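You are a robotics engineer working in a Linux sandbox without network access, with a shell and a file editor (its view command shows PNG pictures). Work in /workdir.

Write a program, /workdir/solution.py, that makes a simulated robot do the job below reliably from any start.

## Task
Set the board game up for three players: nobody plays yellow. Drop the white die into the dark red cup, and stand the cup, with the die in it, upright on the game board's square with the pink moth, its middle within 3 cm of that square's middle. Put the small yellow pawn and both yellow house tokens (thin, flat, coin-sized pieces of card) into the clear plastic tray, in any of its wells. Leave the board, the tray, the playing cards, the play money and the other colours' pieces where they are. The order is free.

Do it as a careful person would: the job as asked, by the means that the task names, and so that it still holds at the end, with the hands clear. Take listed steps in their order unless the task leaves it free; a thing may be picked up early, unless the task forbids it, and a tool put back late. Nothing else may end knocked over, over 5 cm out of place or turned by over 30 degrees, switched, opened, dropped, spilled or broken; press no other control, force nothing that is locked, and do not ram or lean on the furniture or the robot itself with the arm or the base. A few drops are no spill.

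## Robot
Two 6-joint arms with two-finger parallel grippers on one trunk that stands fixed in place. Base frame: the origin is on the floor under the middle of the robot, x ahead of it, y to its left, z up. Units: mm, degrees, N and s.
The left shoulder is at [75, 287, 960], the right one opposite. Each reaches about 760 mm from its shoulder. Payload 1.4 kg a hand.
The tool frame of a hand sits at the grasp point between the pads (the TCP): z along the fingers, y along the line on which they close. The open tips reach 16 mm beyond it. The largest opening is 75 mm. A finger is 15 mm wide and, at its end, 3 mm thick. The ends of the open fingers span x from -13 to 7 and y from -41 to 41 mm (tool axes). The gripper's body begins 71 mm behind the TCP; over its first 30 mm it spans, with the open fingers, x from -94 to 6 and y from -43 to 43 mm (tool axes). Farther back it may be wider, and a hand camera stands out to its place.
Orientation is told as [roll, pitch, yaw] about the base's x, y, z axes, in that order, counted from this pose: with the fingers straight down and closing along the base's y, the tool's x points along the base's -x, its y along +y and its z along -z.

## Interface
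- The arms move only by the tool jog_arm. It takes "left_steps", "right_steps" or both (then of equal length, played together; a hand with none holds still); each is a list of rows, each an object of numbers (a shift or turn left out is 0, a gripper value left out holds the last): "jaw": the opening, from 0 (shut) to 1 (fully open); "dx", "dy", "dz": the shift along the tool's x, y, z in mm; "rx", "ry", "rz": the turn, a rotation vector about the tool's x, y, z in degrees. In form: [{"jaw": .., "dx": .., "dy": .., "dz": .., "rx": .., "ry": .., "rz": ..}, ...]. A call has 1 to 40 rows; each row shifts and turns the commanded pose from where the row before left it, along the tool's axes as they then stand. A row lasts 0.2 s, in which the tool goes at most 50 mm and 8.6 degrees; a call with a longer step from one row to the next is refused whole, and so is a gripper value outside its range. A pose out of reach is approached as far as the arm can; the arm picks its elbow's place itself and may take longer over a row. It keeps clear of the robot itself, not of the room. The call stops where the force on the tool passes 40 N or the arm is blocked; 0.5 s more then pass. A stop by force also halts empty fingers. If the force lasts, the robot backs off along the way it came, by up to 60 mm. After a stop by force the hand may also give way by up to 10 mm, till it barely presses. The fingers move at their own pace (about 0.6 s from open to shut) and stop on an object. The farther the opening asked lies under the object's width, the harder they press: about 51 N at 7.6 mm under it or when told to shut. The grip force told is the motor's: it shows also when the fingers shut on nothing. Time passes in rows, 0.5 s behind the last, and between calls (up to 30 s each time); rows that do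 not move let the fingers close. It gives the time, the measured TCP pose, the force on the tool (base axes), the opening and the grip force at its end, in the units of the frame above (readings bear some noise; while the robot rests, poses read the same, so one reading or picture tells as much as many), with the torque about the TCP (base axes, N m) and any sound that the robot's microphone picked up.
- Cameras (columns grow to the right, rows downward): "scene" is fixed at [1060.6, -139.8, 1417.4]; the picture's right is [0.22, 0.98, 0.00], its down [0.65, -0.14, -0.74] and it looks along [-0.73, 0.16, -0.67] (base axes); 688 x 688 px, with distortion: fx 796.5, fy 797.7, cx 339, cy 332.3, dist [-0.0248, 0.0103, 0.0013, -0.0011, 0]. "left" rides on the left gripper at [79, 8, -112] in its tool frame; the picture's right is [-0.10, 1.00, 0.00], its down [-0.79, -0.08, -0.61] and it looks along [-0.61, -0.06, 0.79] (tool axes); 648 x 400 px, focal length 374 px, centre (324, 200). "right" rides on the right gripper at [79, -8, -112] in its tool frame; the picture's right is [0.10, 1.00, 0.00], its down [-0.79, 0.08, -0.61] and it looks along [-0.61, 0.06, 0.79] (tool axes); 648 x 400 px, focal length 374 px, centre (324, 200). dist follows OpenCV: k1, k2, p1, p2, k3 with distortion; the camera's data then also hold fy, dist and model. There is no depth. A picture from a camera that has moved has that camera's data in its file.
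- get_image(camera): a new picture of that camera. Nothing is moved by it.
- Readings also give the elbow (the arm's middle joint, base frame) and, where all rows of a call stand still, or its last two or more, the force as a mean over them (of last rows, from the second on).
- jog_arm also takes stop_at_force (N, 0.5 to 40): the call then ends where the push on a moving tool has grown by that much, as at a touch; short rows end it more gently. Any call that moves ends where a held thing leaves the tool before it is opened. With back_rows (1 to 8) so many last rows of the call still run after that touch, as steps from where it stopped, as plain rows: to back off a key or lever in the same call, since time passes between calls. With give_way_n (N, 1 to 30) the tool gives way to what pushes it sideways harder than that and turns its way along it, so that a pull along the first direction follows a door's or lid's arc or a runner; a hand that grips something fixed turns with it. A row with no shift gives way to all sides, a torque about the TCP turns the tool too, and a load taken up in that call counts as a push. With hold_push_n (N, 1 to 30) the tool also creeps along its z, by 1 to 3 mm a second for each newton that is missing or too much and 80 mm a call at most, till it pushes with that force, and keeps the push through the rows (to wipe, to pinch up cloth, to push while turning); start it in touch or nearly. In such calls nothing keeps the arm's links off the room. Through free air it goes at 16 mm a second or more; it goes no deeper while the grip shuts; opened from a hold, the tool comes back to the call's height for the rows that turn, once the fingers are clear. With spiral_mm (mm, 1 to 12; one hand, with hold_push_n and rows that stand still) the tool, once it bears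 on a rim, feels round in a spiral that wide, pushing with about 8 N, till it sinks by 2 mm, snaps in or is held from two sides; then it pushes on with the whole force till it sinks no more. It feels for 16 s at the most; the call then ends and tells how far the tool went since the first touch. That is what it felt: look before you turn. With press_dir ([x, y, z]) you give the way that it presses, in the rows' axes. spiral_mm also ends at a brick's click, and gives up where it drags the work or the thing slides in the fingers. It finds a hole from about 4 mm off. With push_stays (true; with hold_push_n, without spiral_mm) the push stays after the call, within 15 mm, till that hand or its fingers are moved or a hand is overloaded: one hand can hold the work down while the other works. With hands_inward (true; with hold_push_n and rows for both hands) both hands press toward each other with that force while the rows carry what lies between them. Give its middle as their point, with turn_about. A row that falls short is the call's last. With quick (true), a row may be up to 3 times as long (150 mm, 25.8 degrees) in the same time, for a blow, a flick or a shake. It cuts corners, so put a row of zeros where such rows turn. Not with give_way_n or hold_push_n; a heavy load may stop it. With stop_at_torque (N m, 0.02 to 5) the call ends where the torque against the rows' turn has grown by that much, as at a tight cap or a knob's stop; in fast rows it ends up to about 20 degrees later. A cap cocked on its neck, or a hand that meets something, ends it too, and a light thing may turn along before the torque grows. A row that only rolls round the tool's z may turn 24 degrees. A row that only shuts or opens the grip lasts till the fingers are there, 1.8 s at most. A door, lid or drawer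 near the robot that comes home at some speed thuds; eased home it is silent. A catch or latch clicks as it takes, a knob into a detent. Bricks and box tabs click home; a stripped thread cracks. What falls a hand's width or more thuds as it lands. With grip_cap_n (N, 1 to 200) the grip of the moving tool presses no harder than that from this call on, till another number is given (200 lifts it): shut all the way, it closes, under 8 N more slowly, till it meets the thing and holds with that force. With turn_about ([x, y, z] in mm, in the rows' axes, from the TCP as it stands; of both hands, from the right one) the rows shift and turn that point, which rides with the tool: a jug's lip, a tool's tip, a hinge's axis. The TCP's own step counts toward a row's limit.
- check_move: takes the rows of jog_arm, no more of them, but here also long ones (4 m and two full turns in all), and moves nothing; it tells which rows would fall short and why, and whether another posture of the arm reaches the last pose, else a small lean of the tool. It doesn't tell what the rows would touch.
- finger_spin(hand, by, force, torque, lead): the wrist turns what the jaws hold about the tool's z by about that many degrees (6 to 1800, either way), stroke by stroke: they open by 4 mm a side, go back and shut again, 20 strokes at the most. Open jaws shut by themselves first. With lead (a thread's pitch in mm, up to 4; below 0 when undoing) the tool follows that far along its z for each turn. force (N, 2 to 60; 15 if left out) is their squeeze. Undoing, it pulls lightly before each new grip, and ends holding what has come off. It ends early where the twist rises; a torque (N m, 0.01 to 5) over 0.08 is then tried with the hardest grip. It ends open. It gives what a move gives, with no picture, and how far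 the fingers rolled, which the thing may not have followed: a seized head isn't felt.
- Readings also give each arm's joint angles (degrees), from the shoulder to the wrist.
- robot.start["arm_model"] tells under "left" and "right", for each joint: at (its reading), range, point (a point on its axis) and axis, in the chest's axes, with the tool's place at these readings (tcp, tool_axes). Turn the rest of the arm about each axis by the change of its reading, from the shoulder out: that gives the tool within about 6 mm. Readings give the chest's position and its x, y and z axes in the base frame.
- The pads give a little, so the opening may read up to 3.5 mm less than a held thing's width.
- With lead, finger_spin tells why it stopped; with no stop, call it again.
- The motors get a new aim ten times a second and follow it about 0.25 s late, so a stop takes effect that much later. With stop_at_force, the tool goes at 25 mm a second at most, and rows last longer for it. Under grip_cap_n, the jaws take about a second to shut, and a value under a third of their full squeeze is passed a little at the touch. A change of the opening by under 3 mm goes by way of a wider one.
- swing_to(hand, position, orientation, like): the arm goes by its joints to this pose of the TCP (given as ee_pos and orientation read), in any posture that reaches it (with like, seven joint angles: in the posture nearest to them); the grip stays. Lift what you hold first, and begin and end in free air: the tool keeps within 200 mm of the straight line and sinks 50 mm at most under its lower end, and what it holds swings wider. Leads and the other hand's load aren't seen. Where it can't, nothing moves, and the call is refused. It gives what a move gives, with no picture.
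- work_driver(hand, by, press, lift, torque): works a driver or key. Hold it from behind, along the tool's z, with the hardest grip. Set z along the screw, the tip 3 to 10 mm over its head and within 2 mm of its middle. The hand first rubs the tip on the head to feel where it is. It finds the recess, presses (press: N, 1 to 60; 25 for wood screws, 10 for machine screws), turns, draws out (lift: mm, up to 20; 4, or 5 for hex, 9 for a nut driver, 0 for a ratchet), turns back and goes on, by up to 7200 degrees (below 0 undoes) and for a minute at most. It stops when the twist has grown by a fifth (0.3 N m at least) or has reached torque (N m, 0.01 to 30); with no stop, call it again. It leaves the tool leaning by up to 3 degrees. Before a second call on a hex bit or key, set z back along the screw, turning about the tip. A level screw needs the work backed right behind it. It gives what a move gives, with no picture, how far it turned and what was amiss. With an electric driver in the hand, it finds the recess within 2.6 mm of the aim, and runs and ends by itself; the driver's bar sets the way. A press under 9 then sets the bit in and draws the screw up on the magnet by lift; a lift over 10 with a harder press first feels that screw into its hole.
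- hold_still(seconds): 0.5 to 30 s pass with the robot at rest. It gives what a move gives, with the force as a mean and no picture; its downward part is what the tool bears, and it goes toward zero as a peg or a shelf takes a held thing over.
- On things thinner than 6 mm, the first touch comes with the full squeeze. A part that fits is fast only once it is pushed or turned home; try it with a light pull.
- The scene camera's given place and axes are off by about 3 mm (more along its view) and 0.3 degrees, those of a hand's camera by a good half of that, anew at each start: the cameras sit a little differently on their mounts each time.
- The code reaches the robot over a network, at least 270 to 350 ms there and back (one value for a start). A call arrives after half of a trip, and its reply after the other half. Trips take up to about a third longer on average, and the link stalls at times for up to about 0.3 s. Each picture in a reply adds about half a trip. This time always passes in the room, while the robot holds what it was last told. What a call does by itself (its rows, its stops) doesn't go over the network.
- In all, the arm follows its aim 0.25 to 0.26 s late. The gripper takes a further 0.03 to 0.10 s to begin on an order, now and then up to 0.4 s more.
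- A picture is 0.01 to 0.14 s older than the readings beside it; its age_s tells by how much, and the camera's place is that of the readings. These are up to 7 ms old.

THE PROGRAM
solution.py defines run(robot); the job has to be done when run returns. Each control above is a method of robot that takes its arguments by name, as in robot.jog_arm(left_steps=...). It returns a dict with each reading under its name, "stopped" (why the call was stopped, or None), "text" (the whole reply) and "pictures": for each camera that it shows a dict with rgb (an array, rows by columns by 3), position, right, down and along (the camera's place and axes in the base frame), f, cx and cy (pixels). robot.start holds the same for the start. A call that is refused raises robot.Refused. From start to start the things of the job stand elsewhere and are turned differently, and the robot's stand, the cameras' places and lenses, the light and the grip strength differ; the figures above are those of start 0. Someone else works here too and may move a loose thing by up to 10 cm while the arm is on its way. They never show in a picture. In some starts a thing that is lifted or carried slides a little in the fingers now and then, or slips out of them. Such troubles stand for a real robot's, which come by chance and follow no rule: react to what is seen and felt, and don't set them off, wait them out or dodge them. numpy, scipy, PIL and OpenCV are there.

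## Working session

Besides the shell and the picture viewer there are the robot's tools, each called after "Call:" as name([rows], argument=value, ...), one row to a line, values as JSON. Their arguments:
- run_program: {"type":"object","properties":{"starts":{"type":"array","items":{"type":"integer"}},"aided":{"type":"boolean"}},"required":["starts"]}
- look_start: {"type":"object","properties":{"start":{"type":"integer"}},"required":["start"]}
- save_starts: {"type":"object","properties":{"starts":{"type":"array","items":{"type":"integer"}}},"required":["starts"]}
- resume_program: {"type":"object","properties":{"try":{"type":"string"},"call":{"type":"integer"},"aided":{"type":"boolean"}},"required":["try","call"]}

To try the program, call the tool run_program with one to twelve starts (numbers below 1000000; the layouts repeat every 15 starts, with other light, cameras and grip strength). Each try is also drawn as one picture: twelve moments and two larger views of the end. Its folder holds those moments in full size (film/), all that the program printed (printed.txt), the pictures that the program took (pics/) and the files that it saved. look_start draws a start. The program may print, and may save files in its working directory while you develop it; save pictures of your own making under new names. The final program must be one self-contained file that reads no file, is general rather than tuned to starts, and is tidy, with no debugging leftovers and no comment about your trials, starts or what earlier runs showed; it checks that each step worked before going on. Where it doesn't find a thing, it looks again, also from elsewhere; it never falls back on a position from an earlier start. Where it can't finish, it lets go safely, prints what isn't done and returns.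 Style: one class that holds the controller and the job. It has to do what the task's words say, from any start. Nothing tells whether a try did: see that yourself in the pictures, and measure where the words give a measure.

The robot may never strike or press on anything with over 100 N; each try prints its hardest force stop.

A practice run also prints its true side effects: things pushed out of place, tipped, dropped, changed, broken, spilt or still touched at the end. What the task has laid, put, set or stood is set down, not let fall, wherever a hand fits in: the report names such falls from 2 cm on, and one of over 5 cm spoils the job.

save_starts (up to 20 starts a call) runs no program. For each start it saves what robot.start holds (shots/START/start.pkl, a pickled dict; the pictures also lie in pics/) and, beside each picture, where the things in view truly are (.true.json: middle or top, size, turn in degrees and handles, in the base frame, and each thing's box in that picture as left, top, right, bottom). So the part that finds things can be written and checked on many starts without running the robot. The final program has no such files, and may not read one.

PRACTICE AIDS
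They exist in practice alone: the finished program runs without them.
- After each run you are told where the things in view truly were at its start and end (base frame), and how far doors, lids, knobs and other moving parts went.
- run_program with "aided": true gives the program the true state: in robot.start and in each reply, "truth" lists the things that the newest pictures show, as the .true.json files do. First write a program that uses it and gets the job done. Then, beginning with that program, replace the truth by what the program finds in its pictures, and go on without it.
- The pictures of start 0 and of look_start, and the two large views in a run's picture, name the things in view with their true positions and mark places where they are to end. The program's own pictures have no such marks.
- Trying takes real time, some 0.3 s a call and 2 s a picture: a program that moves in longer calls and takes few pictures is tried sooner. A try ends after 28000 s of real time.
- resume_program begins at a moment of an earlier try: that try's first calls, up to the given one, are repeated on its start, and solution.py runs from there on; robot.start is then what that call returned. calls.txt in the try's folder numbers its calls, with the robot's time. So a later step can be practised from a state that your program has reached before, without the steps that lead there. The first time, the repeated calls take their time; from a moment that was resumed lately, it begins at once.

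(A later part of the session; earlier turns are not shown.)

View /workdir/runs/056_start187/film.png

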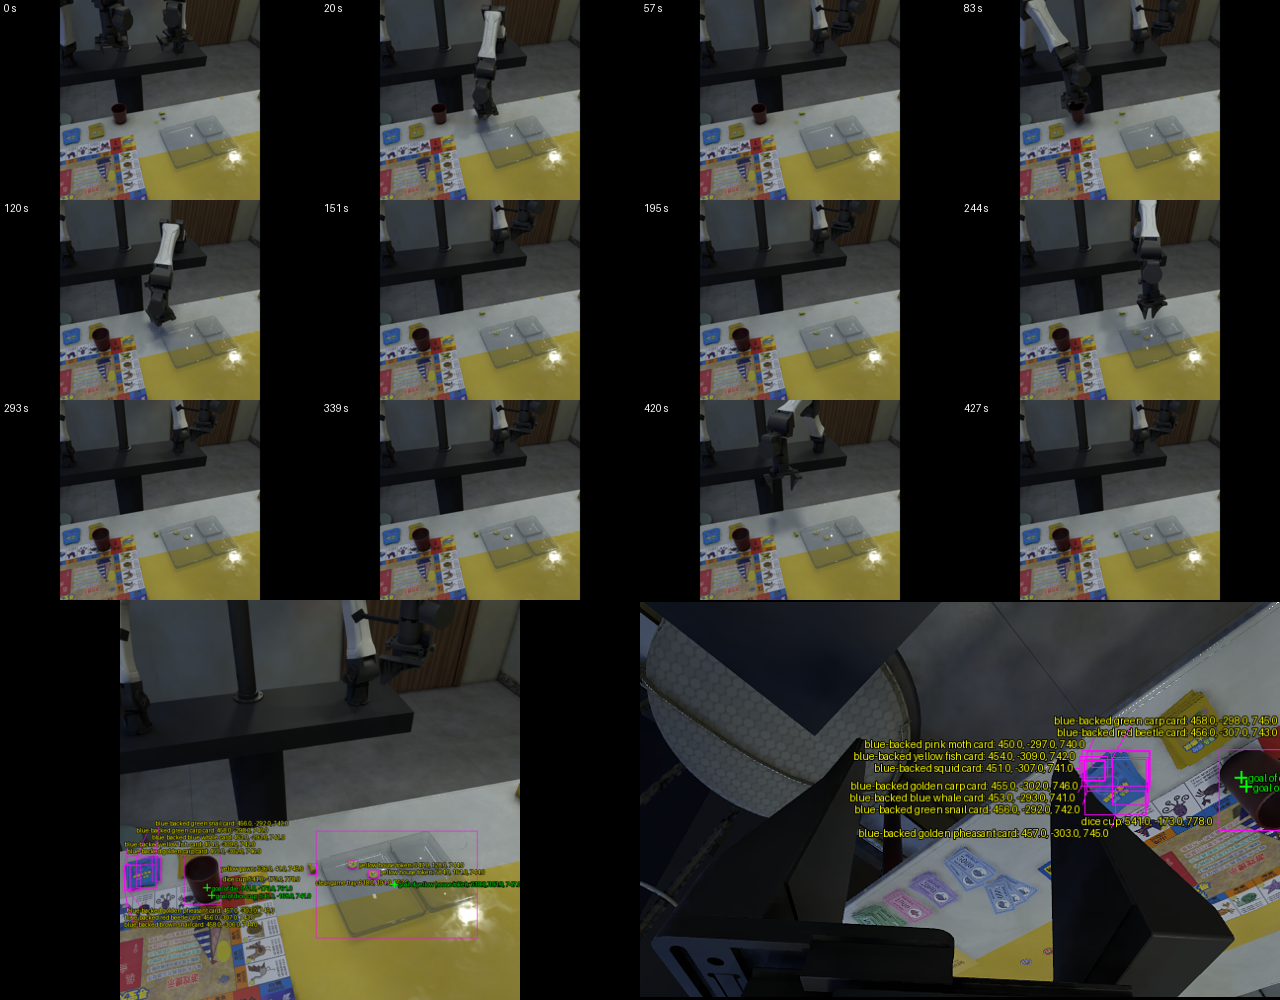

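```bash
cd /workdir && sed -n 480,960p solution.py
```

```text
def shows_die_in_cup(view, near):
    """Whether a pale spot of the die's size shows on the floor of the cup."""
    for cup in find_cups(view, around(near, 120)):
        top = top_view(view, around(cup.xy, 45), TABLE_Z + CUP_FLOOR + DIE_SIDE, 0.7)
        light = ndimage.grey_closing(cv2.GaussianBlur(top.light, (0, 0), 1), 7)
        pale = cv2.erode(light + spots_filled(-light, 18), disc(4))
        return bool((pale * top.seen)[distance(top.xy, cup.xy) < CUP_FOOT_RADIUS - 2].max() > 0.2)
    return False


def find_moths(view, area):
    """Middle of the pink moth's square: a large pink figure with an orange label, beside a red square."""
    top = top_view(view, area, TABLE_Z + 1, 1.0)
    pink = (top.green < -0.11) & (top.yellow < 0) & (top.light > -1.7) & top.seen
    red = (top.green < -0.42) & (top.yellow > 0.1) & (top.yellow < -0.8 * top.green) \
        & (top.light - top.green / 2 > -0.6)
    orange = (top.green < -0.25) & (top.yellow > -1.1 * top.green)
    neighbours = (np.abs(ring_mean(top, red, 26, 48) - 0.15) < 0.1) & (ring_mean(top, orange, 20, 38) > 0.07)
    score = ring_mean(top, pink, 0, 20) * neighbours * top.seen
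    index = np.unravel_index(score.argmax(), score.shape)
    if score[index] < 0.33 or not top.seen[distance(top.xy, top.xy[index]) < 26].all():
        return []
    xy = top.xy[pink & (distance(top.xy, top.xy[index]) < 24)].mean(0)
    return [SimpleNamespace(xy=xy, yaw=0.0, score=score[index])]


def on_board(moth, xy, margin=0):
    return (np.abs(xy - moth - np.mean(BOARD_CORNERS, 0)) - margin < np.ptp(BOARD_CORNERS, axis=0) / 2).all(-1)


def board_marks(view, moth):
    """Places and descriptions of the distinct spots on and around the board."""
    top = top_view(view, around(moth + np.mean(BOARD_CORNERS, 0), 300), TABLE_Z + 1, 1.0)
    grey = np.clip(200 + 80 * top.light, 0, 255).astype(np.uint8)
    points, looks = cv2.SIFT_create().detectAndCompute(grey, ndimage.minimum_filter(top.seen, 9).astype(np.uint8))
    places = np.array([top.xy[0, 0] + point.pt[::-1] for point in points]).reshape(-1, 2)
    return SimpleNamespace(moth=moth, places=places, looks=looks)


def follow_moth(view, before):
    """Where the moth's square is while it is covered, from how the board's print has moved."""
    now = board_marks(view, before.moth)
    if min(len(now.places), len(before.places)) < 15:
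        return []
    offsets, usable = before.places - before.moth, on_board(before.moth, before.places)
    pairs = [first for first, second in cv2.BFMatcher().knnMatch(before.looks, now.looks, k=2)
             if first.distance < 0.75 * second.distance and usable[first.queryIdx]]
    if len(pairs) < 15:
        return []
    motion, agree = cv2.estimateAffinePartial2D(offsets[[pair.queryIdx for pair in pairs]],
                                                now.places[[pair.trainIdx for pair in pairs]])
    return [SimpleNamespace(xy=motion[:, 2], yaw=0.0, score=1.0)] if agree.sum() >= 15 else []


def find_trays(view, area):
    """Middle and turn of the clear tray, from the faint lines of its rim and dividers."""
    rough = fit_tray(view, area, 3.0, np.arange(0, 180, 3.0))
    tray = fit_tray(view, around(rough.xy, 170), 1.5, rough.yaw + np.arange(-3, 3.5, 1.0))
    return [tray] if tray.score > 0.5 else []


def rather_unmoved(view, found, xy, yaw):
    """A partly covered tray fits in several places; if its known one fits nearly as well, it is still there."""
    unmoved = fit_tray(view, around(xy, 170), 1.5, [yaw], leeway=6)
    return unmoved if unmoved.score > found.score - 0.1 else found


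def fit_tray(view, area, step, yaws, leeway=np.inf):
    """The best fit among some turns, with its middle within a leeway of the area's."""
    fine = 0.75
    top = top_view(view, area, TABLE_Z + TRAY_HEIGHT, fine)
    usable = ndimage.minimum_filter(top.seen & ~printed(top) & (top.light > -0.8), 3)
    smooth = cv2.GaussianBlur(top.light, (0, 0), 0.8)
    along_x, along_y = cv2.Sobel(smooth, -1, 0, 1) / 8, cv2.Sobel(smooth, -1, 1, 0) / 8
    weight = usable / (along_x ** 2 + along_y ** 2 + 0.006 ** 2)
    grain = np.dstack([(along_x ** 2 - along_y ** 2) * weight, 2 * along_x * along_y * weight])
    skip = round(step / fine)
    grain = cv2.GaussianBlur(grain, (0, 0), 0.75 * skip)[::skip, ::skip]
    pivot = (np.array(grain.shape[1::-1]) - 1) / 2
    size = int(np.hypot(*grain.shape[:2]))
    allowed = np.hypot(*(np.mgrid[:size, :size] - size / 2)) * step <= leeway
    wide, long, divider, corners, thick = (round(length / step) for length in (*TRAY_HALF, TRAY_DIVIDER, 14, 4))

    def line(values, box, rows, columns):
        mean = np.clip(cv2.blur(values, box[::-1], borderType=cv2.BORDER_CONSTANT), 0.02, None)
        return np.roll(np.sqrt(mean), (-rows, -columns), (0, 1))

    best = SimpleNamespace(score=0.0)
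    for yaw in yaws:
        warp = cv2.getRotationMatrix2D(tuple(pivot), -yaw, 1)
        warp[:, 2] += size / 2 - pivot
        across = cv2.warpAffine(grain @ heading(2 * yaw).astype(np.float32), warp, (size, size))
        rim = sum(line(across, (1, 2 * long - corners), side * wide, 0)
                  + line(-across, (2 * wide - corners, 1), 0, side * long) for side in (-1, 1))
        for side, flip in ((1, 0), (-1, 180)):
            score = (rim + line(-across, (2 * wide - corners, thick), 0, side * divider)
                     + line(across, (thick, long + divider - corners), 0, side * (divider - long) // 2)) / 6
            row, column = np.unravel_index((score * allowed).argmax(), score.shape)
            if score[row, column] > best.score:
                offset = cv2.invertAffineTransform(warp) @ [column, row, 1]
                best = SimpleNamespace(xy=top.xy[0, 0] + offset[::-1] * step, yaw=yaw + flip,
                                       score=score[row, column])
    return best


def find_border(view, kind):
    """Two points on the table's near edge or on that of its yellow stripe, or None."""
    (x, y), (depth, width) = WORK_AREA
    grid = np.stack(np.meshgrid(np.arange(x - depth, x + depth, 0.5),
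                                np.arange(y - width, y + width, 2.0), indexing="ij"), -1)
    tone, seen = sample(view, at_height(grid, TABLE_Z))
    top = SimpleNamespace(light=tone[..., 0], yellow=tone[..., 1], green=tone[..., 2])
    values = top.yellow if kind == "stripe" else np.minimum(top.light, 0)
    values, plain, seen = (cv2.blur(image.astype(np.float32), (4, 1))[:, ::4]
                           for image in (values, ~printed(top), seen))
    rise = ndimage.gaussian_filter1d(values, 2.5, axis=0, order=1)
    mean = ndimage.uniform_filter1d(values, 20, axis=0)
    before, after = np.roll(mean, 18, 0), np.roll(mean, -18, 0)
    if kind == "stripe":
        likely = (np.abs(before) < 0.3) & (np.abs(after - 0.8) < 0.35)
    else:
        likely = (after > -0.55) & (after - before > 0.35)
    likely &= (ndimage.minimum_filter1d(seen, 25, axis=0) > 0.99) & (np.roll(plain, -12, 0) > 0.5)
    rise = np.where(likely, rise, 0)
    rows = rise.argmax(0)
    points = grid[:, ::4][rows, np.arange(len(rows))][rise.max(0) > 0.015]
    if len(points) < 8:
        return None
    pairs = [(a, b) for a in points[::2] for b in points[1::3] if b[1] - a[1] > 40]
    fits = [np.abs(points[:, 0] - a[0] - (points[:, 1] - a[1]) * (b[0] - a[0]) / (b[1] - a[1])) < 1.2
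            for a, b in pairs if abs(b[0] - a[0]) < 0.4 * (b[1] - a[1])]
    points = points[max(fits, key=np.sum)] if fits else points[:0]
    if len(points) < 8:
        return None
    ends = points[:, 1].mean() + points[:, 1].std() * np.array([-1, 1])
    return np.column_stack([np.polyval(np.polyfit(points[:, 1], points[:, 0], 1), ends), ends])



# ---------------------------------------------------------------- the kinds of things

def kind_of_thing(find, sure, seen_at, noise, half, radius, top):
    """A kind's finder, the score that an unexpected find needs, the height at which it is seen,
    how well it is located from half a metre away, and its room: a rounded box up to its top."""
    return SimpleNamespace(find=find, sure=sure, seen_at=seen_at, noise=noise, half=half, radius=radius, top=top)


def grip_of_thing(opening, force, widths, over, holds, pitch=0, pitches=(0, -6, -12, -18, -24, -32), shut=0, entry=0):
    """The opening to come down with, the squeeze, the openings that mean that it is held, the
    height at which the tips clear it, the ways to hold it (the hand's turn against the thing,
    the point along the thing's x, a cost), the best pitch, the possible ones, the opening
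    to shut to, and how far short of the thing the fingers come down before they move in level."""
    return SimpleNamespace(opening=opening, force=force, widths=widths, over=over, holds=holds,
                           pitch=pitch, pitches=pitches, shut=shut, entry=entry)


PERCHED, UPENDED = "token on the tray's wall", "upended token"
KINDS = {
    "cup": kind_of_thing(find_cups, 0.6, CUP_HEIGHT / 2, 3.5, (0, 0), CUP_RIM_RADIUS, CUP_HEIGHT),
    "moth": kind_of_thing(find_moths, 0.35, 1.0, 3.0, (0, 0), 20.0, -np.inf),
    "tray": kind_of_thing(find_trays, 0.55, TRAY_HEIGHT, 3.0, TRAY_HALF, 0.0, TRAY_HEIGHT),
    PERCHED: kind_of_thing(find_perched_tokens, 0.6, TRAY_HEIGHT + 1, 1.5, (0, 0), TOKEN_RADIUS, TRAY_HEIGHT + 1),
    "token": kind_of_thing(find_tokens, 0.42, 1.0, 0.8, (0, 0), TOKEN_RADIUS, 1.0),
    "pawn": kind_of_thing(find_pawns, 0.7, PAWN_AXIS_HEIGHT, 1.5, (8, 0), 6.5, 13.0),
    "die": kind_of_thing(find_dice, 0.78, DIE_SIDE, 1.2, (5, 5), 2.0, DIE_SIDE),
    UPENDED: kind_of_thing(find_upended_tokens, 0.0, TOKEN_RADIUS, 4.0, (0, 0), TOKEN_RADIUS, 2 * TOKEN_RADIUS),
}
LARGE_KINDS = ("cup", "moth", "tray")
FOR_THE_TRAY = {"token": 2, "pawn": 1}
BORDER_NOISE = {"stripe": 0.7, "edge": 1.2}

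ALL_ROUND = [(angle, 0, 0) for angle in range(0, 360, 15)]
ALONG_THE_EDGE = [(angle, 0, 8 * heading(angle)[1] ** 2) for angle, _, _ in ALL_ROUND]
GRIPS = {
    # By its rim, with the pads' ends flat on the table. They stop just under its width, so as not to flip it.
    "token": grip_of_thing(38, 18, (18.3, 23), 13, ALONG_THE_EDGE, pitches=[0], shut=17),
    # By its faces it is too thin to show in the opening; a look into the tray tells whether it came along.
    UPENDED: grip_of_thing(46, 12, (-5, 23), 26, ALONG_THE_EDGE),
    # End to end, or across the rim of its foot: squeezed on its cone, the pawn shoots out.
    "pawn": grip_of_thing(42, 10, (8, 29), 17, [(90, 0, 0), (270, 0, 0), (0, -11, 6), (180, -11, 6)]),
    "die": grip_of_thing(34, 15, (8, 20), 17, ALL_ROUND[::6], pitch=-8),
    # From the side, since it is nearly as wide as the opening and tips under a finger that meets its rim.
    "cup": grip_of_thing(FULL_OPENING, 20, (50, 67), 36, ALL_ROUND, pitch=-18, entry=52),
}
SHUT_FINGERS = SimpleNamespace(opening=0, over=17)
CRAMPED = 30.0                          # a token nearer to the tray than this leaves the open fingers no room
SLIDES = {"token": 40.0, PERCHED: 22.0}  # how far a token is slid: to where it can be gripped, or into a well
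SLIDING_LAG = 16.0                      # how far a hand trails its command while it slides something
LIKE_POSES = (40, 40, 40, 15, 15, 45)   # poses that differ by less are apt to fail alike
SEATING_DEPTH = 20.0                    # commanded under the table to press with about 12 N
SEATING_TORQUE = 0.13                   # N m; more than this, and only one fingertip bears
HELD_RIM = (-9.0, 0.0, -14.0)           # the middle of the held cup's rim in tool axes


class BoardGameSetter:
    """The controller and the job.

    The hands and the scene camera truly lie somewhat off their readings.  One Kalman
    filter holds these errors together with the places of the things and of the table's
    borders; every picture updates it, and all poses are planned as true poses.
    """

    def __init__(self, robot):
        self.robot = robot
        self.reading = robot.start
        self.command = {hand: self.read_pose(hand) for hand in HANDS}
        self.state, self.covariance = np.zeros(0), np.zeros((0, 0))
        self.error_slots = {"scene": self.add_unknowns([0.3] * 3 + [3.5] * 3)}
        for hand in HANDS:
            self.error_slots[hand] = self.add_unknowns(
                [1.4] * 6 + [0.6] * 3 + [3, 3, 2] + [1.5] * 6 + [0.8] * 3 + HAND_PLAY)
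        self.borders = {kind: self.add_unknowns([500, 0.2]) for kind in BORDER_NOISE}
        self.things = []
        self.mirages = []           # what only the scene camera saw and a close look did not
        self.board = None           # the board's print as the scene camera saw it when the moth was found
        self.looks = 0
        self.vain_searches = Counter()
        self.busy = None            # the hand that is out of its parking place
        self.load = None
        self.approach = None        # the hand and pose that were last aimed at a thing
        self.spoilt = []            # the approaches that ended in a setback
        self.die_released = False
        self.die_in_cup = False

    # ------------------------------------------------------------ estimation

    def add_unknowns(self, spreads, values=0.0):
        slots = np.arange(len(spreads)) + len(self.state)
        self.state = np.pad(self.state, (0, len(spreads)))
        self.covariance = np.pad(self.covariance, (0, len(spreads)))
        self.state[slots] = values
        self.covariance[slots, slots] = np.square(spreads)
        return slots

    def surprise(self, rows, miss, noise):
        """How many standard deviations a measurement lies off its prediction."""
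        spread = rows @ self.covariance @ rows.T + noise ** 2 * np.eye(len(miss))
        return np.sqrt(miss @ np.linalg.solve(spread, miss))

    def absorb(self, rows, miss, noise):
        spread = rows @ self.covariance @ rows.T + noise ** 2 * np.eye(len(miss))
        gain = self.covariance @ rows.T @ np.linalg.inv(spread)
        self.state = self.state + gain @ miss
        self.covariance = self.covariance - gain @ spread @ gain.T

    def read_pose(self, hand):
        return np.r_[self.reading[hand + "_ee_pos"], self.reading[hand + "_orientation"]].astype(float)

    def error_basis(self, camera):
        """Maps the filter's state to the present turn and shift error of a camera or hand."""
        basis = np.zeros((6, len(self.state)))
        if camera == "scene":
            basis[:, self.error_slots[camera]] = np.eye(6)
        else:
            x, y, pitch = (self.read_pose(camera)[[0, 1, 4]] - [430, 0, 0]) / [200, 200, 20]
            axes = joint_axes(self.robot.start["arm_model"][camera], self.reading[camera + "_joint angles"])
            tilt, shift = np.hsplit(np.eye(6), 2)
            basis[:, self.error_slots[camera]] = np.hstack(
                [tilt @ axes.T, np.eye(6), x * shift, y * shift, pitch * tilt, np.eye(6)])
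        return basis

    def error(self, camera):
        return self.error_basis(camera) @ self.state

    def true_pose(self, hand):
        return disturbed(self.read_pose(hand), self.error(hand))

    def corrected(self, shot):
        return moved(shot.view, shot.pivot, self.error(shot.camera))

    def sighting(self, shot, ray, z):
        """Where a ray (camera axes) meets the plane z, and how that depends on the state."""
        view = self.corrected(shot)
        ray = view.axes @ ray
        point = view.place + ray * (z - view.place[2]) / ray[2]
        motion = np.hstack([np.radians(np.cross(np.eye(3), point - shot.pivot).T), np.eye(3)])
        onto_plane = np.column_stack([np.eye(2), -ray[:2] / ray[2]])
        return point[:2], onto_plane @ motion @ self.error_basis(shot.camera)

    # ------------------------------------------------------------ what lies where

    def add_thing(self, kind, xy):
        thing = SimpleNamespace(kind=kind, slots=self.add_unknowns([200, 200], xy), yaw=0.0,
                                score=0.0, seen_by=set(), last_look=0)
        self.things.append(thing)
        return thing

    def forget(self, thing):
        """Forgets a thing; a tray that has moved has taken its contents along."""
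        self.things = [other for other in self.things if other is not thing and not (
            other.kind in FOR_THE_TRAY and thing.kind == "tray" and self.inside(thing, self.place_of(other)))]

    def dismiss(self, thing):
        """Forgets a thing; if it is small and no hand has seen it, the scene camera is not believed again."""
        self.forget(thing)
        if thing.seen_by == {"scene"} and thing.kind not in LARGE_KINDS:
            self.mirages.append(thing)

    def unsettle(self, thing, spread):
        self.covariance[thing.slots, thing.slots] += spread ** 2

    def place_of(self, thing):
        return self.state[thing.slots]

    def border_x(self, kind, y):
        offset, slope = self.state[self.borders[kind]]
        return offset + slope * y

    def every(self, *kinds):
        return [thing for thing in self.things if thing.kind in kinds]

    def inside(self, tray, xy, margin=0):
        return (np.abs((xy - self.place_of(tray)) @ plane_turn(tray.yaw)) - margin < TRAY_HALF).all()

    def in_tray(self, xy, margin=0):
        return any(self.inside(tray, xy, margin) for tray in self.every("tray"))

    def is_stowed(self, thing):
        return thing.kind in FOR_THE_TRAY and self.in_tray(self.place_of(thing))

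    def all_stowed(self, kind):
        things = self.every(kind)
        return len(things) >= FOR_THE_TRAY.get(kind, np.inf) and all(map(self.is_stowed, things))

    def loose(self, kind):
        """The known things of a kind, but for those that are already in the tray."""
        things = [thing for thing in self.every(kind) if not self.is_stowed(thing)]
        if kind == "token" and not self.all_stowed(kind):
            return self.every(PERCHED) or things or self.every(UPENDED)
        return things

    def known(self, kind, near=None):
        """The likeliest loose thing of a kind, or the one nearest to a place."""
        if not self.loose(kind):
            raise Setback(f"no {kind} is in sight")
        if near is None:
            return max(self.loose(kind), key=lambda thing: (len(thing.seen_by), thing.score))
        return min(self.loose(kind), key=lambda thing: distance(self.place_of(thing), near))

    def clearance(self, points, ignore=None):
        """The least gap between a set of points (or each of many sets) and the known things."""
        least = np.full(points.shape[:-2], np.inf)
        for thing in self.things:
            if thing is ignore:
                continue
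            kind = KINDS[thing.kind]
            local = (points[..., :2] - self.place_of(thing)) @ plane_turn(thing.yaw)
            gap = np.linalg.norm(np.maximum(np.abs(local) - kind.half, 0), axis=-1) - kind.radius
            for middle, half in WELLS if thing.kind == "tray" else []:
                gap = np.maximum(gap, (half - np.abs(local - middle)).min(-1))
            least = np.minimum(least, np.maximum(gap, points[..., 2] - TABLE_Z - kind.top).min(-1))
        return least

    # ------------------------------------------------------------ looking

    def shoot(self, camera):
        view = make_view(self.robot.get_image(camera=camera)["pictures"][camera])
        self.looks += 1
        if camera == "scene":
            return SimpleNamespace(camera=camera, view=view, pivot=view.place)
        pose = self.read_pose(camera)
        for solid in hand_solids(self.opening(camera)):
            hide(view, in_base(pose, solid))
        play = self.error_slots[camera][-6:]
        self.state[play] = 0
        self.covariance[play] = self.covariance[:, play] = 0
        self.covariance[play, play] = np.square(HAND_PLAY)
        return SimpleNamespace(camera=camera, view=view, pivot=pose[:3])

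    def note_borders(self, shot):
        for kind, slots in self.borders.items():
            view = self.corrected(shot)
            points = find_border(view, kind)
            for ray in [] if points is None else (at_height(points, TABLE_Z) - view.place) @ view.axes:
                (x, y), rows = self.sighting(shot, ray, TABLE_Z)
                rows = -rows[:1]
                rows[0, slots] = 1, y
                miss = np.array([x - self.border_x(kind, y)])
                if self.surprise(rows, miss, BORDER_NOISE[kind]) < 4:
                    self.absorb(rows, miss, BORDER_NOISE[kind])

    def is_mimicked(self, kind, xy):
        """Whether a find lies where the board's print, or a token seen at a wrong height, would look like it."""
        if kind == "token":
            return any(distance(self.place_of(token), xy) < 35 for token in self.every(PERCHED))
        return kind in ("die", UPENDED) and any(on_board(self.place_of(moth), xy, 8) for moth in self.every("moth"))

    def plausible(self, camera, kind, xy):
        """Whether a find lies on the table and is neither a known mirage nor something else."""
        others = [mirage for mirage in self.mirages if camera == "scene" and mirage.kind == kind]
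        if kind == PERCHED:
            return self.in_tray(xy, 10)
        if (kind == UPENDED or (kind, camera) == ("die", "scene")) and self.in_tray(xy, 10):
            return False
        if kind == UPENDED:
            others += self.every(*FOR_THE_TRAY)
        return xy[0] > self.border_x("edge", xy[1]) - 10 and not self.is_mimicked(kind, xy) and all(
            distance(self.place_of(other), xy) > (25 if kind == UPENDED else 12) for other in others)

    def finds(self, shot, kind, area):
        view = self.corrected(shot)
        followed = (kind, shot.camera) == ("moth", "scene") and self.board and follow_moth(view, self.board)
        found = followed or KINDS[kind].find(view, area)
        if kind == "tray" and self.busy and self.every(kind):
            tray = self.known(kind)
            found = [rather_unmoved(view, find, self.place_of(tray), tray.yaw) for find in found]
        return view, [find for find in found if self.plausible(shot.camera, kind, find.xy)]

    def note_things(self, shot, kind, area):
        """Enters what a picture shows of one kind of thing, and forgets what is gone."""
        view, finds = self.finds(shot, kind, area)
        seen, unseen = [], self.every(kind)
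        for thing in unseen:
            self.unsettle(thing, 0.3)
        for found in finds:
            z = TABLE_Z + KINDS[kind].seen_at
            ray = (at_height(found.xy, z) - view.place) @ view.axes
            z += TRAY_FLOOR * (kind in FOR_THE_TRAY and self.in_tray(found.xy))
            noise = KINDS[kind].noise * np.clip(np.linalg.norm(ray) / 500, 0.5, 1.2)

            def compare(known):
                xy, rows = self.sighting(shot, ray, z)
                rows = -rows
                rows[[0, 1], known.slots] = 1
                return rows, xy - self.place_of(known), noise

            thing = min(unseen, key=lambda known: self.surprise(*compare(known)), default=None)
            if thing is None or self.surprise(*compare(thing)) > 3.5:
                if found.score < KINDS[kind].sure:
                    continue
                thing = self.add_thing(kind, found.xy)
            seen.append(thing)
            unseen = [other for other in unseen if other is not thing]
            self.absorb(*compare(thing))
            if shot.camera != "scene" or thing.seen_by <= {"scene"} or kind == "tray":
                thing.yaw, thing.score = found.yaw, found.score
            thing.seen_by.add(shot.camera)
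            thing.last_look = self.looks
        for thing in unseen:
            xy = self.place_of(thing)
            replaced = any(kind in LARGE_KINDS or distance(self.place_of(other), xy) < 19 for other in seen)
            if replaced or self.is_mimicked(kind, xy):
                self.forget(thing)
            elif self.should_show(shot, thing):
                (self.forget if shot.camera == "scene" else self.dismiss)(thing)

    def should_show(self, shot, thing):
        """Whether a picture would show a thing to be picked if that were still in its place."""
        if thing.kind in ("moth", "tray") or self.is_stowed(thing):
            return False
        xy, kind = self.place_of(thing), KINDS[thing.kind]
        if shot.camera == "scene":
            fair = not self.busy and "scene" in thing.seen_by
        else:
            fair = not self.load and distance(xy, shot.pivot) < (50 if thing.kind == "cup" else 90)
        patch = top_view(self.corrected(shot), around(xy, max(kind.radius, 16)), TABLE_Z + kind.top, 2.0)
        return fair and patch.seen.all()

    def look(self, camera, kinds=None):
        """Takes a picture and enters what it shows; the tray is left to the scene camera, heights to the hands."""
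        shot = self.shoot(camera)
        self.note_borders(shot)
        shot.view.stripe_x = self.border_x("stripe", 0)
        area = WORK_AREA if camera == "scene" else around(shot.pivot, 220)
        for kind in kinds or [kind for kind in KINDS if kind != (PERCHED if camera == "scene" else "tray")]:
            self.note_things(shot, kind, area)
            for thing in self.every(kind):
                if kind == "cup":
                    hide(self.corrected(shot), cup_outline(self.place_of(thing)))
                elif kind == "moth" and camera == "scene":
                    self.board = self.board or board_marks(self.corrected(shot), self.place_of(thing))
                    hide(self.corrected(shot), at_height(self.place_of(thing) + BOARD_CORNERS, TABLE_Z))

    def search(self, kind):
        """Unless a thing of a kind is known, the hands look for it along the table, a little elsewhere each time."""
        shift = 40 * self.vain_searches[kind]
        for (x, pitch), y in product(((0, 0), (70, -18)), np.array([10, 190, -170, 370, -330, 500]) - shift):
            if self.loose(kind) or self.all_stowed(kind) or self.vain_searches[kind] >= 4:
                return
```

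```bash
cd /workdir && sed -n 960,1440p solution.py
```

```text
                return
            backs = np.arange(0, 200, 10)
            poses = [(self.border_x("edge", y) + x - back, y, SEARCH_Z, 0, pitch, 0) for back in backs]
            hand, pose = self.best(HANDS, poses, backs / 4, FULL_OPENING)
            with suppress(Setback):
                self.travel(hand, pose, FULL_OPENING)
            self.look(hand, ["tray"] if kind == "tray" else None)
        self.vain_searches[kind] += 1

    def require(self, kind):
        """Searches for a thing without which a step cannot go on."""
        self.search(kind)
        return self.known(kind)

    # ------------------------------------------------------------ moving

    def opening(self, hand):
        return self.reading[hand + "_width"]

    def jog(self, hand, commands, opening=None, stride=30.0, rest=1, **options):
        """Takes the commanded pose through some poses, in straight lines."""
        path = [self.command[hand]]
        for pose in commands:
            change = pose - path[-1]
            count = max(np.linalg.norm(change[:3]) / stride, np.abs(change[3:]).sum() / 7, 1)
            path += list(np.linspace(path[-1], pose, int(np.ceil(count)) + 1)[1:])
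        path += [path[-1]] * rest
        rows = []
        for start, end in zip(path, path[1:]):
            back = tool_axes(start).T
            twist = Rotation.from_matrix(back @ tool_axes(end)).as_rotvec(degrees=True)
            step = np.r_[back @ (end - start)[:3], twist]
            rows.append(dict(zip(("dx", "dy", "dz", "rx", "ry", "rz"), step.tolist())))
        if opening is not None:
            rows[0]["jaw"] = float(np.clip(opening / FULL_OPENING, 0, 1))
        for first in range(0, len(rows), 40):
            self.reading = self.robot.jog_arm(**{hand + "_steps": rows[first:first + 40]}, **options)
            trouble = self.reading["stopped"] or next((key for key in self.reading if "out of reach" in key), None)
            if trouble:
                self.command[hand] = self.read_pose(hand)
                raise Setback(f"a move ended early: {trouble}")
        self.command[hand] = path[-1]

    def go(self, hand, *poses, **options):
        """A free move through true poses; it ends some millimetres off."""
        self.jog(hand, [disturbed(pose, -self.error(hand)) for pose in poses], **options)

    def steer(self, hand, pose, stride):
        """A short move to a true pose that also makes up for the arm's present lag."""
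        self.jog(hand, [self.command[hand] + pose - self.true_pose(hand)], stride=stride)

    def grip(self, hand, opening, **options):
        self.jog(hand, [self.command[hand]], opening, rest=5, **options)

    def rise(self, hand, z):
        pose = self.true_pose(hand)
        if pose[2] < z - SAG:
            self.go(hand, at_least(pose, z + SAG), stride=15, rest=0)

    def travel(self, hand, pose, opening=None):
        """Takes a hand to a pose above all things: straight if that way is in reach, else from its parking place."""
        if self.busy != hand or strain(hand, np.linspace(self.true_pose(hand), pose, 8)[2:-2]).max() > 1:
            self.withdraw()
        self.busy = hand
        self.rise(hand, TRAVEL_Z)
        self.go(hand, at_least(pose, TRAVEL_Z), opening=opening, rest=int(pose[2] >= TRAVEL_Z))
        if pose[2] < TRAVEL_Z:
            self.go(hand, pose, stride=15)

    def lag(self, hand):
        """How far a hand stands above its command; the soft arm presses with a third of a N per mm."""
        return self.read_pose(hand)[2] - self.command[hand][2]

    def lower(self, hand, pose, over):
        """The last stretch down, slowly; tells whether the hand got there."""
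        self.steer(hand, raised(pose, over), stride=6)
        for _ in range(4):
            self.steer(hand, pose, stride=5)
            if self.true_pose(hand)[2] < pose[2] + 3 or self.lag(hand) > 14:
                break
        return self.true_pose(hand)[2] < pose[2] + 7

    def touch_down(self, hand, lowest=-np.inf):
        """Sinks in small steps until the hand no longer follows, or is about as low as it should go."""
        for _ in range(5):
            if self.true_pose(hand)[2] < lowest + 2.5:
                return
            height = self.read_pose(hand)[2]
            self.jog(hand, [raised(self.command[hand], -5)], stride=5)
            if height - self.read_pose(hand)[2] < 2.2 and self.lag(hand) > 10:
                return

    def seat_tips(self, hand):
        """Presses a hand on the table, rolls it until both fingertips bear, and eases off so that they can slide."""
        lag = self.lag(hand)
        self.jog(hand, [pressing(hand, raised(self.command[hand], lag), lag + SEATING_DEPTH)], stride=8)
        sides = set()
        for _ in range(4):
            torque = tool_axes(self.read_pose(hand))[:, 0] @ self.reading[hand + "_wrist_torque"]
            if abs(torque) < SEATING_TORQUE or len(sides) > 1:
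                break
            sides.add(np.sign(torque))
            self.jog(hand, [self.command[hand] - [0, 0, 0, np.sign(torque) / len(sides), 0, 0]], rest=2)
        self.jog(hand, [pressing(hand, self.command[hand], -SEATING_DEPTH - 2)], stride=8)

    def park(self, hand):
        pose = PARK[hand]
        with suppress(self.robot.Refused):
            self.reading = self.robot.swing_to(hand=hand, position=pose[:3].tolist(), orientation=pose[3:].tolist())
            self.command[hand] = self.read_pose(hand) if self.reading["stopped"] else pose

    def withdraw(self):
        """Takes the busy hand up and back to its parking place."""
        if self.busy:
            with suppress(Setback):
                self.rise(self.busy, TRAVEL_Z)
                self.jog(self.busy, [PARK[self.busy]], stride=45, rest=0)
            self.park(self.busy)
            self.busy = None

    # ------------------------------------------------------------ planning

    def ranked(self, hands, poses, costs, opening, ignore=None):
        """Yields hand and pose for the poses that are in reach and clear of things, the best first."""
        poses, costs = np.array(poses), np.array(costs, float)
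        options = []
        for hand in hands:
            effort = strain(hand, poses)
            reached = np.flatnonzero(effort < 1)
            if not len(reached):
                continue
            gap = self.clearance(in_base(poses[reached], hand_points(opening)), ignore)
            yaw, change_of_hands = (self.command[hand][5], 0) if hand == self.busy else (0, 4)
            cost = costs[reached] + 2 * np.maximum(12 - gap, 0) + 80 * np.maximum(effort[reached] - 0.88, 0) \
                + 0.04 * np.abs(poses[reached, 5] - yaw) + change_of_hands
            for pose in (pose for tried, pose in self.spoilt if tried == hand):
                cost += 20 * np.maximum(1 - np.linalg.norm((poses[reached] - pose) / LIKE_POSES, axis=1), 0)
            options += [(cost[i], hand, poses[reached[i]]) for i in np.flatnonzero(gap > 1)]
        for _, hand, pose in sorted(options, key=lambda option: option[0]):
            yield hand, pose

    def best(self, *choices):
        for option in self.ranked(*choices):
            return option
        raise Setback("no clear pose is in reach")

    def plan_approach(self, thing, plan_release):
        """Hand, pose and grip for taking a thing or else sliding it; if there are none, it has to be found anew."""
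        slides = thing.kind in SLIDES
        cramped = slides and self.in_tray(self.place_of(thing), CRAMPED)
        for plan in () if cramped else (plan_release, self.plan_aside):
            with suppress(Setback):
                return (*self.plan_grasp(thing, plan), GRIPS[thing.kind])
        with suppress(Setback):
            if slides:
                return (*self.plan_touch(thing), SHUT_FINGERS)
        self.dismiss(thing)
        raise Setback(f"no hand can take the {thing.kind} to its place")

    def plan_grasp(self, thing, plan_release):
        """The best grasp from which the same hand can go on to let the thing go."""
        grip = GRIPS[thing.kind]
        poses, costs = [], []
        for angle, along, cost in grip.holds:
            xy, yaw = self.place_of(thing) + along * heading(thing.yaw), wrapped(thing.yaw + angle)
            for pitch in grip.pitches:
                if thing.kind == "cup":
                    pose = pose_with(HELD_RIM, at_height(xy, TABLE_Z + CUP_HEIGHT), (0, pitch, yaw))
                else:
                    pose = touching_pose((-2, 0, TIP - 5), xy, (0, pitch, yaw))
                tips = in_base(pose, [(0, side * grip.opening / 2, TIP) for side in (-1, 1)])
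                overhang = max(self.border_x("edge", xy[1]) + 8 - tips[:, 0].min(), 0)
                poses.append(pose)
                costs.append(cost + 0.6 * abs(pitch - grip.pitch) + overhang * (3 if thing.kind == "token" else 0.3))
        dead_ends = set()
        for hand, pose in self.ranked(HANDS, poses, costs, grip.opening, thing):
            if (hand, pose[4]) not in dead_ends:
                with suppress(Setback):
                    plan_release(hand, pose)
                    return hand, pose
                dead_ends.add((hand, pose[4]))
        raise Setback(f"the {thing.kind} cannot be gripped")

    def way_out(self, token):
        """The direction in which a token finds the most room: in a well if it is perched, else well in reach."""
        ways = heading(np.arange(0, 360, 10)).T
        ends = at_height(self.place_of(token) + SLIDES[token.kind] * ways, TABLE_Z)
        room = self.clearance(ends[:, None], token)
        usable = (room > 5) & [self.in_tray(end[:2]) == (token.kind == PERCHED) for end in ends]
        if token.kind != PERCHED:
            effort = np.min([strain(hand, np.pad(ends, ((0, 0), (0, 3)))) for hand in HANDS], 0)
            room = np.min([room, ends[:, 0] - self.border_x("edge", ends[:, 1]), CRAMPED + REACH * (1 - effort)], 0)
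        return ways[np.lexsort((room, usable))[-1]]

    def plan_touch(self, token):
        """Shut fingertips on top of a token: on its middle if they fit there, else toward its free side."""
        place, way = self.place_of(token), self.way_out(token)
        options = list(product((0, 3, 6, 9), (0, -10, -20, -30), range(-120, 121, 10)))
        poses = [touching_pose((0, 0, TIP), place + off * way, (0, pitch, yaw)) for off, pitch, yaw in options]
        poses = raised(np.array(poses), KINDS[token.kind].top + 0.5)
        return self.best(HANDS, poses, [off ** 2 / 4 - pitch / 2 for off, pitch, _ in options], 0, token)

    def plan_aside(self, hand, grasp):
        """A free spot near the middle of the table's edge, from where the other hand can take a thing on."""
        spots = np.array([(self.border_x("edge", y) + x, y) for x in (35, 60) for y in range(-80, 81, 20)])
        room = self.clearance(at_height(spots, TABLE_Z)[:, None])
        costs = np.maximum(70 - room, 0) - distance(spots, SHOULDERS[hand]) / 3
        poses = np.column_stack([spots, np.tile(grasp[2:], (len(spots), 1))])
        return self.best([hand], poses[room > 40], costs[room > 40], FULL_OPENING)[1]

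    def plan_in_cup(self, hand, _grasp):
        """The fingers' wedge stands upright in the cup's mouth."""
        mouth = at_height(self.place_of(self.known("cup")), TABLE_Z + CUP_HEIGHT)
        leans = [(0, pitch, yaw) for pitch in (-18, -24, -30) for yaw in range(-120, 121, 15)]
        poses = [pose_with((-8, 0, -6), mouth, lean) for lean in leans]
        return self.best([hand], poses, [-lean[1] for lean in leans], DIE_SIDE, self.known("cup"))[1]

    def plan_on_moth(self, hand, grasp):
        """The cup keeps the pitch that it was taken with, and so stays upright."""
        foot = at_height(self.place_of(self.known("moth")), TABLE_Z + 1)
        cup_foot = HELD_RIM + tool_axes(grasp).T @ (0, 0, -CUP_HEIGHT)
        poses = [pose_with(cup_foot, foot, (0, grasp[4], yaw)) for yaw in range(-120, 121, 15)]
        cup = next(iter(self.every("cup")), None)
        return self.best([hand], poses, np.zeros(len(poses)), FULL_OPENING, cup)[1]

    def plan_in_tray(self, hand, _grasp):
        """A free spot on a well's floor, rather over the grey table, where yellow things show."""
        tray = self.known("tray")
        spots = np.array([np.add(middle, (x, y)) for middle, half in WELLS
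                          for x in np.arange(20 - half[0], half[0] - 19, 10.5)
                          for y in np.arange(20 - half[1], half[1] - 19, 12.5)])
        spots = self.place_of(tray) + spots @ plane_turn(tray.yaw).T
        room = self.clearance(at_height(spots, TABLE_Z)[:, None])
        on_stripe = spots[:, 0] > self.border_x("stripe", spots[:, 1]) - 20
        spot_costs = 1.5 * np.maximum(30 - room, 0) + 15 * on_stripe
        poses, costs = [], []
        for pitch, cost in ((0, 0), (-10, 3), (-20, 6), (-30, 9), (-42, 40)):
            for yaw in range(-90, 91, 30):
                # Just clear of the floor, since the light tray slides at a touch.
                low = raised(touching_pose((0, 0, TIP), (0, 0), (0, pitch, yaw)), TRAY_FLOOR + 4 - pitch / 8)
                poses += list(low + np.pad(spots, ((0, 0), (0, 4))))
                costs += list(spot_costs + cost)
        return self.best([hand], poses, costs, 30)[1]

    # ------------------------------------------------------------ picking and placing

    def close_in(self, kind, plan_release):
        """Brings a hand to just above a thing of a kind, looking again at each stage of the way."""
        thing = self.known(kind)
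        for _ in range(4):
            hand, pose, grip = self.plan_approach(thing, plan_release)
            for close in (False, True):
                self.approach = hand, pose
                self.travel(hand, raised(pose, grip.over + 16) if close else lookout(pose), grip.opening)
                self.look(hand)
                thing, aimed = self.known(kind, self.place_of(thing)), pose
                new_hand, pose, new_grip = self.plan_approach(thing, plan_release)
                if new_hand != hand or new_grip is not grip or distance(pose, aimed) > 40:
                    break
            else:
                near = np.linalg.norm((pose - aimed)[:3]) < 12 and np.abs(pose - aimed)[3:].max() < 16
                if near and thing.last_look == self.looks:
                    return hand, pose, thing, grip
        raise Setback(f"the {thing.kind} does not show from close by")

    def slide(self, hand, pose, token):
        """Draws a token along under the shut fingertips, and looks where it has got to."""
        stroke = (SLIDES[token.kind] + SLIDING_LAG) * self.way_out(token)
        if not self.lower(hand, pose, SHUT_FINGERS.over):
            raise Setback("the fingers did not get down onto the token")
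        self.touch_down(hand)
        self.jog(hand, [self.command[hand] + np.pad(stroke, (0, 4))], stride=4)
        self.forget(token)
        self.rise(hand, TABLE_Z + 80)
        self.look(hand)

    def holding(self):
        least, most = GRIPS[self.load.kind].widths
        return least < self.opening(self.load.hand) < most

    def pick(self, hand, pose, thing, grip):
        kind = thing.kind
        self.unsettle(thing, 10)
        if not self.lower(hand, pose - np.pad(grip.entry * heading(pose[5]), (0, 4)), grip.over):
            raise Setback(f"the fingers did not get down beside the {kind}")
        if grip.entry:
            self.steer(hand, pose, stride=5)
        else:
            self.touch_down(hand)
        self.load = SimpleNamespace(kind=kind, hand=hand, grasp=pose, taken_at=self.true_pose(hand))
        self.forget(thing)
        if kind == "token":
            self.seat_tips(hand)
        self.grip(hand, grip.shut, grip_cap_n=grip.force)
        self.check_load()
        self.go(hand, self.load.taken_at, raised(self.load.taken_at, 15 + SAG), stride=8)
        self.check_load()

    def fetch(self, kind, plan_release):
        """Takes a thing into a hand that can bring it to its place; False if it had to be shifted first."""
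        hand, pose, thing, grip = self.close_in(kind, plan_release)
        if grip is SHUT_FINGERS:
            self.slide(hand, pose, thing)
            return False
        self.pick(hand, pose, thing, grip)
        with suppress(Setback):
            plan_release(hand, pose)
            return True
        aside = self.plan_aside(hand, pose)
        self.carry(aside, 18)
        self.set_down(aside)
        self.look(hand)
        return False

    def carry(self, pose, least_lift):
        """Takes the load to above a pose, as low as the things on the way allow."""
        hand, start = self.load.hand, self.true_pose(self.load.hand)
        points = hand_points(self.opening(hand) + 10)
        if self.load.kind == "cup":
            grasp = self.load.grasp
            outline = cup_outline(in_base(grasp, HELD_RIM)[0, :2])
            points = np.vstack([points, (outline - grasp[:3]) @ tool_axes(grasp)])
        for z in np.arange(pose[2] + least_lift, TRAVEL_Z + 40, 3):
            way = at_least(np.linspace(start, pose, 20), z)
            if self.clearance(in_base(way, points)).min() > 12:
                break
        self.rise(hand, z)
        self.go(hand, way[-1], stride=20)

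    def check_load(self):
        if not self.holding():
            raise Setback(f"the {self.load.kind} is not in the fingers")

    def release(self):
        """Opens just enough to let go, and draws the fingers straight up."""
        load, self.load = self.load, None
        self.grip(load.hand, FULL_OPENING if load.kind == "cup" else self.opening(load.hand) + 10)
        self.go(load.hand, raised(self.true_pose(load.hand), GRIPS[load.kind].over + 30), stride=8)

    def set_down(self, pose):
        """Lowers the load onto the table or the board until it bears, and lets go."""
        self.lower(self.load.hand, raised(pose, self.load.taken_at[2] - self.load.grasp[2]), 8)
        self.touch_down(self.load.hand)
        self.check_load()
        self.release()

    def let_go_safely(self):
        """Puts what a hand may still hold back where it was taken, and looks around from there."""
        if not self.load:
            return
        self.die_in_cup = self.die_in_cup and self.load.kind != "cup"
        with suppress(Setback, self.robot.Refused):
            self.reading = self.robot.hold_still(seconds=1.0)
            if self.holding():
                pose = raised(self.load.taken_at, 2)
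                self.carry(pose, 15)
                self.lower(self.load.hand, pose, 10)
        with suppress(Setback, self.robot.Refused):
            self.release()
            self.look(self.busy)

    def bring(self, plan_release, kind, least_lift, cameras):
        """Carries the load over its target, and on if that turns out to have moved."""
        for _ in range(4):
            aimed = plan_release(self.load.hand, self.load.grasp)
            place = self.place_of(self.known(kind))
            self.carry(aimed, least_lift)
            self.check_load()
            for camera in cameras:
                self.look(camera, [kind])
                if self.known(kind).last_look == self.looks:
                    break
            shift = self.place_of(self.known(kind)) - place
            if np.linalg.norm(shift) < 8:
                return aimed + np.r_[shift, 0, 0, 0, 0]
        raise Setback(f"the {kind} does not stay in one place")

    # ------------------------------------------------------------ the job

    def drop_die(self):
        self.search("moth")
        self.require("cup")
        if self.die_released and self.peek_into_cup():
            return
        self.search("die")
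        if self.loose("die"):
            if not self.fetch("die", self.plan_in_cup):
                return
            self.die_released = False
            hand = self.load.hand
            pose = self.bring(self.plan_in_cup, "cup", 42, [hand, "scene"])
            if self.known("cup").last_look != self.looks or not self.lower(hand, pose, 30):
                raise Setback("the fingers did not find the cup's mouth")
            self.check_load()
            self.release()
            self.die_released = True
            self.unsettle(self.known("cup"), 5)
        if not self.peek_into_cup():
            raise Setback("the die does not show in the cup")

    def peek_into_cup(self):
        """Looks down into the cup, from up to three sides; notes and tells whether the die shows."""
        xy = self.place_of(self.known("cup"))
        sight = 250 * turn([0, -20, 0])[:, 2]
        # A rolled hand reaches farther; its camera stays over the cup and sees it toward the picture's side.
        leans = list(product((0, -15, 15, -30, 30), (8, 4, 0), range(-120, 121, 15)))
        poses = [pose_with(CAMERA + turn([lean[0], 0, 0]) @ sight, at_height(xy, TABLE_Z), lean) for lean in leans]
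        costs = [abs(roll) / 4 - pitch for roll, pitch, _ in leans]
        yaws = []
        for hand, pose in self.ranked(HANDS, poses, costs, FULL_OPENING):
            if not self.die_in_cup and len(yaws) < 3 and all(abs(pose[5] - yaw) >= 45 for yaw in yaws):
                yaws.append(pose[5])
                with suppress(Setback):
                    self.travel(hand, pose, FULL_OPENING)
                self.die_in_cup = shows_die_in_cup(self.corrected(self.shoot(hand)), xy)
        return self.die_in_cup

    def stand_cup(self):
        self.require("moth")
        self.require("cup")
        if not self.cup_is_on_moth() and self.fetch("cup", self.plan_on_moth):
            self.set_down(self.bring(self.plan_on_moth, "moth", 18, ["scene"]))

    def stow(self, kind):
        self.require("tray")
        self.search(kind)
        if self.all_stowed(kind) or not self.fetch(kind, self.plan_in_tray):
            return
        hand = self.load.hand
        pose = self.bring(self.plan_in_tray, "tray", 24, ["scene"])
        if not self.lower(hand, raised(pose, 8), 8):
            raise Setback("the fingers did not get down into the tray")
        self.touch_down(hand, pose[2])
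        self.check_load()
        self.release()
        self.look(hand)

    def cup_is_on_moth(self):
        return any(distance(self.place_of(cup), self.place_of(moth)) < 18
                   for cup in self.every("cup") for moth in self.every("moth"))

    def open_steps(self):
        """What is not yet done, and the step that does it."""
        steps = [("the die is not in the cup", self.die_in_cup, self.drop_die),
                 ("the cup is not on the moth square", self.cup_is_on_moth(), self.stand_cup),
                 ("a yellow token is not in the tray", self.all_stowed("token"), partial(self.stow, "token")),
                 ("the yellow pawn is not in the tray", self.all_stowed("pawn"), partial(self.stow, "pawn"))]
        return {lack: step for lack, done, step in steps if not done}

    def set_up(self):
        """Works through the open steps; one that fails three times makes way for the others."""
        for hand in HANDS:
            self.park(hand)
        tries = Counter()
        while True:
            self.withdraw()
            self.look("scene")
            steps = self.open_steps()
            lack = min(steps, key=lambda lack: tries[lack] // 3, default=None)
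            if lack is None or tries[lack] >= 12:
                break
            tries[lack] += 1
            self.approach = None
            try:
                steps[lack]()
            except (Setback, self.robot.Refused) as trouble:
                print(f"Setback: {trouble}.")
                self.spoilt += [self.approach] if self.approach else []
                self.let_go_safely()
        print("Not done: " + "; ".join(steps) + "." if steps else "The game is set up for three players.")


def run(robot):
    BoardGameSetter(robot).set_up()
```

```bash
cd /workdir && ls runs/056_start187/pics | grep png | tr '\n' ' '; echo; cut -c1-150 runs/056_start187/calls.txt | sed -n 118,175p
```

```text
000_left.png 000_right.png 000_scene.png 003_scene.png 006_left.png 010_left.png 021_left.png 034_right.png 037_scene.png 040_right.png 043_right.png 055_scene.png 067_scene.png 070_left.png 073_left.png 092_left.png 097_scene.png 099_left.png 103_left.png 119_left.png 124_scene.png 126_left.png 129_left.png 143_scene.png 150_left.png 155_scene.png 157_left.png 160_left.png 165_scene.png 166_scene.png 168_left.png 171_scene.png 173_left.png 176_scene.png 178_left.png 181_scene.png 183_left.png 186_scene.png 188_left.png 191_scene.png 193_left.png 196_scene.png 198_left.png 201_scene.png 203_left.png 206_scene.png 208_left.png 211_scene.png 213_left.png 215_left.png 219_right.png 224_left.png 228_right.png 232_left.png 235_left.png 238_scene.png 
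118 231.5 s jog_arm
119 233.0 s jog_arm
120 234.2 s jog_arm
121 235.6 s jog_arm
122 237.8 s jog_arm
123 240.3 s jog_arm
124 240.7 s get_image
125 243.7 s jog_arm
126 246.9 s jog_arm
127 248.1 s swing_to
128 248.5 s get_image
129 254.3 s jog_arm
130 254.7 s get_image
131 257.0 s jog_arm
132 259.2 s jog_arm
133 259.6 s get_image
134 262.7 s jog_arm
135 265.2 s jog_arm
136 266.2 s swing_to
137 266.7 s get_image
138 269.4 s get_image
139 275.5 s jog_arm
140 275.9 s get_image
141 279.7 s jog_arm
142 280.8 s swing_to
143 281.1 s get_image
144 287.2 s jog_arm
145 287.6 s get_image
146 291.3 s jog_arm
147 292.4 s swing_to
148 292.8 s get_image
149 298.8 s jog_arm
150 299.3 s get_image
151 302.9 s jog_arm
152 304.0 s swing_to
153 304.3 s get_image
154 310.4 s jog_arm
155 310.8 s get_image
156 314.5 s jog_arm
157 315.6 s swing_to
158 316.0 s get_image
159 322.1 s jog_arm
160 322.4 s get_image
161 326.1 s jog_arm
162 327.2 s swing_to
163 327.6 s get_image
164 333.6 s jog_arm
165 334.0 s get_image
166 337.6 s jog_arm
167 338.7 s swing_to
168 339.0 s get_image
169 344.9 s jog_arm
170 345.3 s get_image
171 349.0 s jog_arm
172 350.1 s swing_to
173 350.4 s get_image
174 356.6 s jog_arm
175 357.0 s get_image
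```

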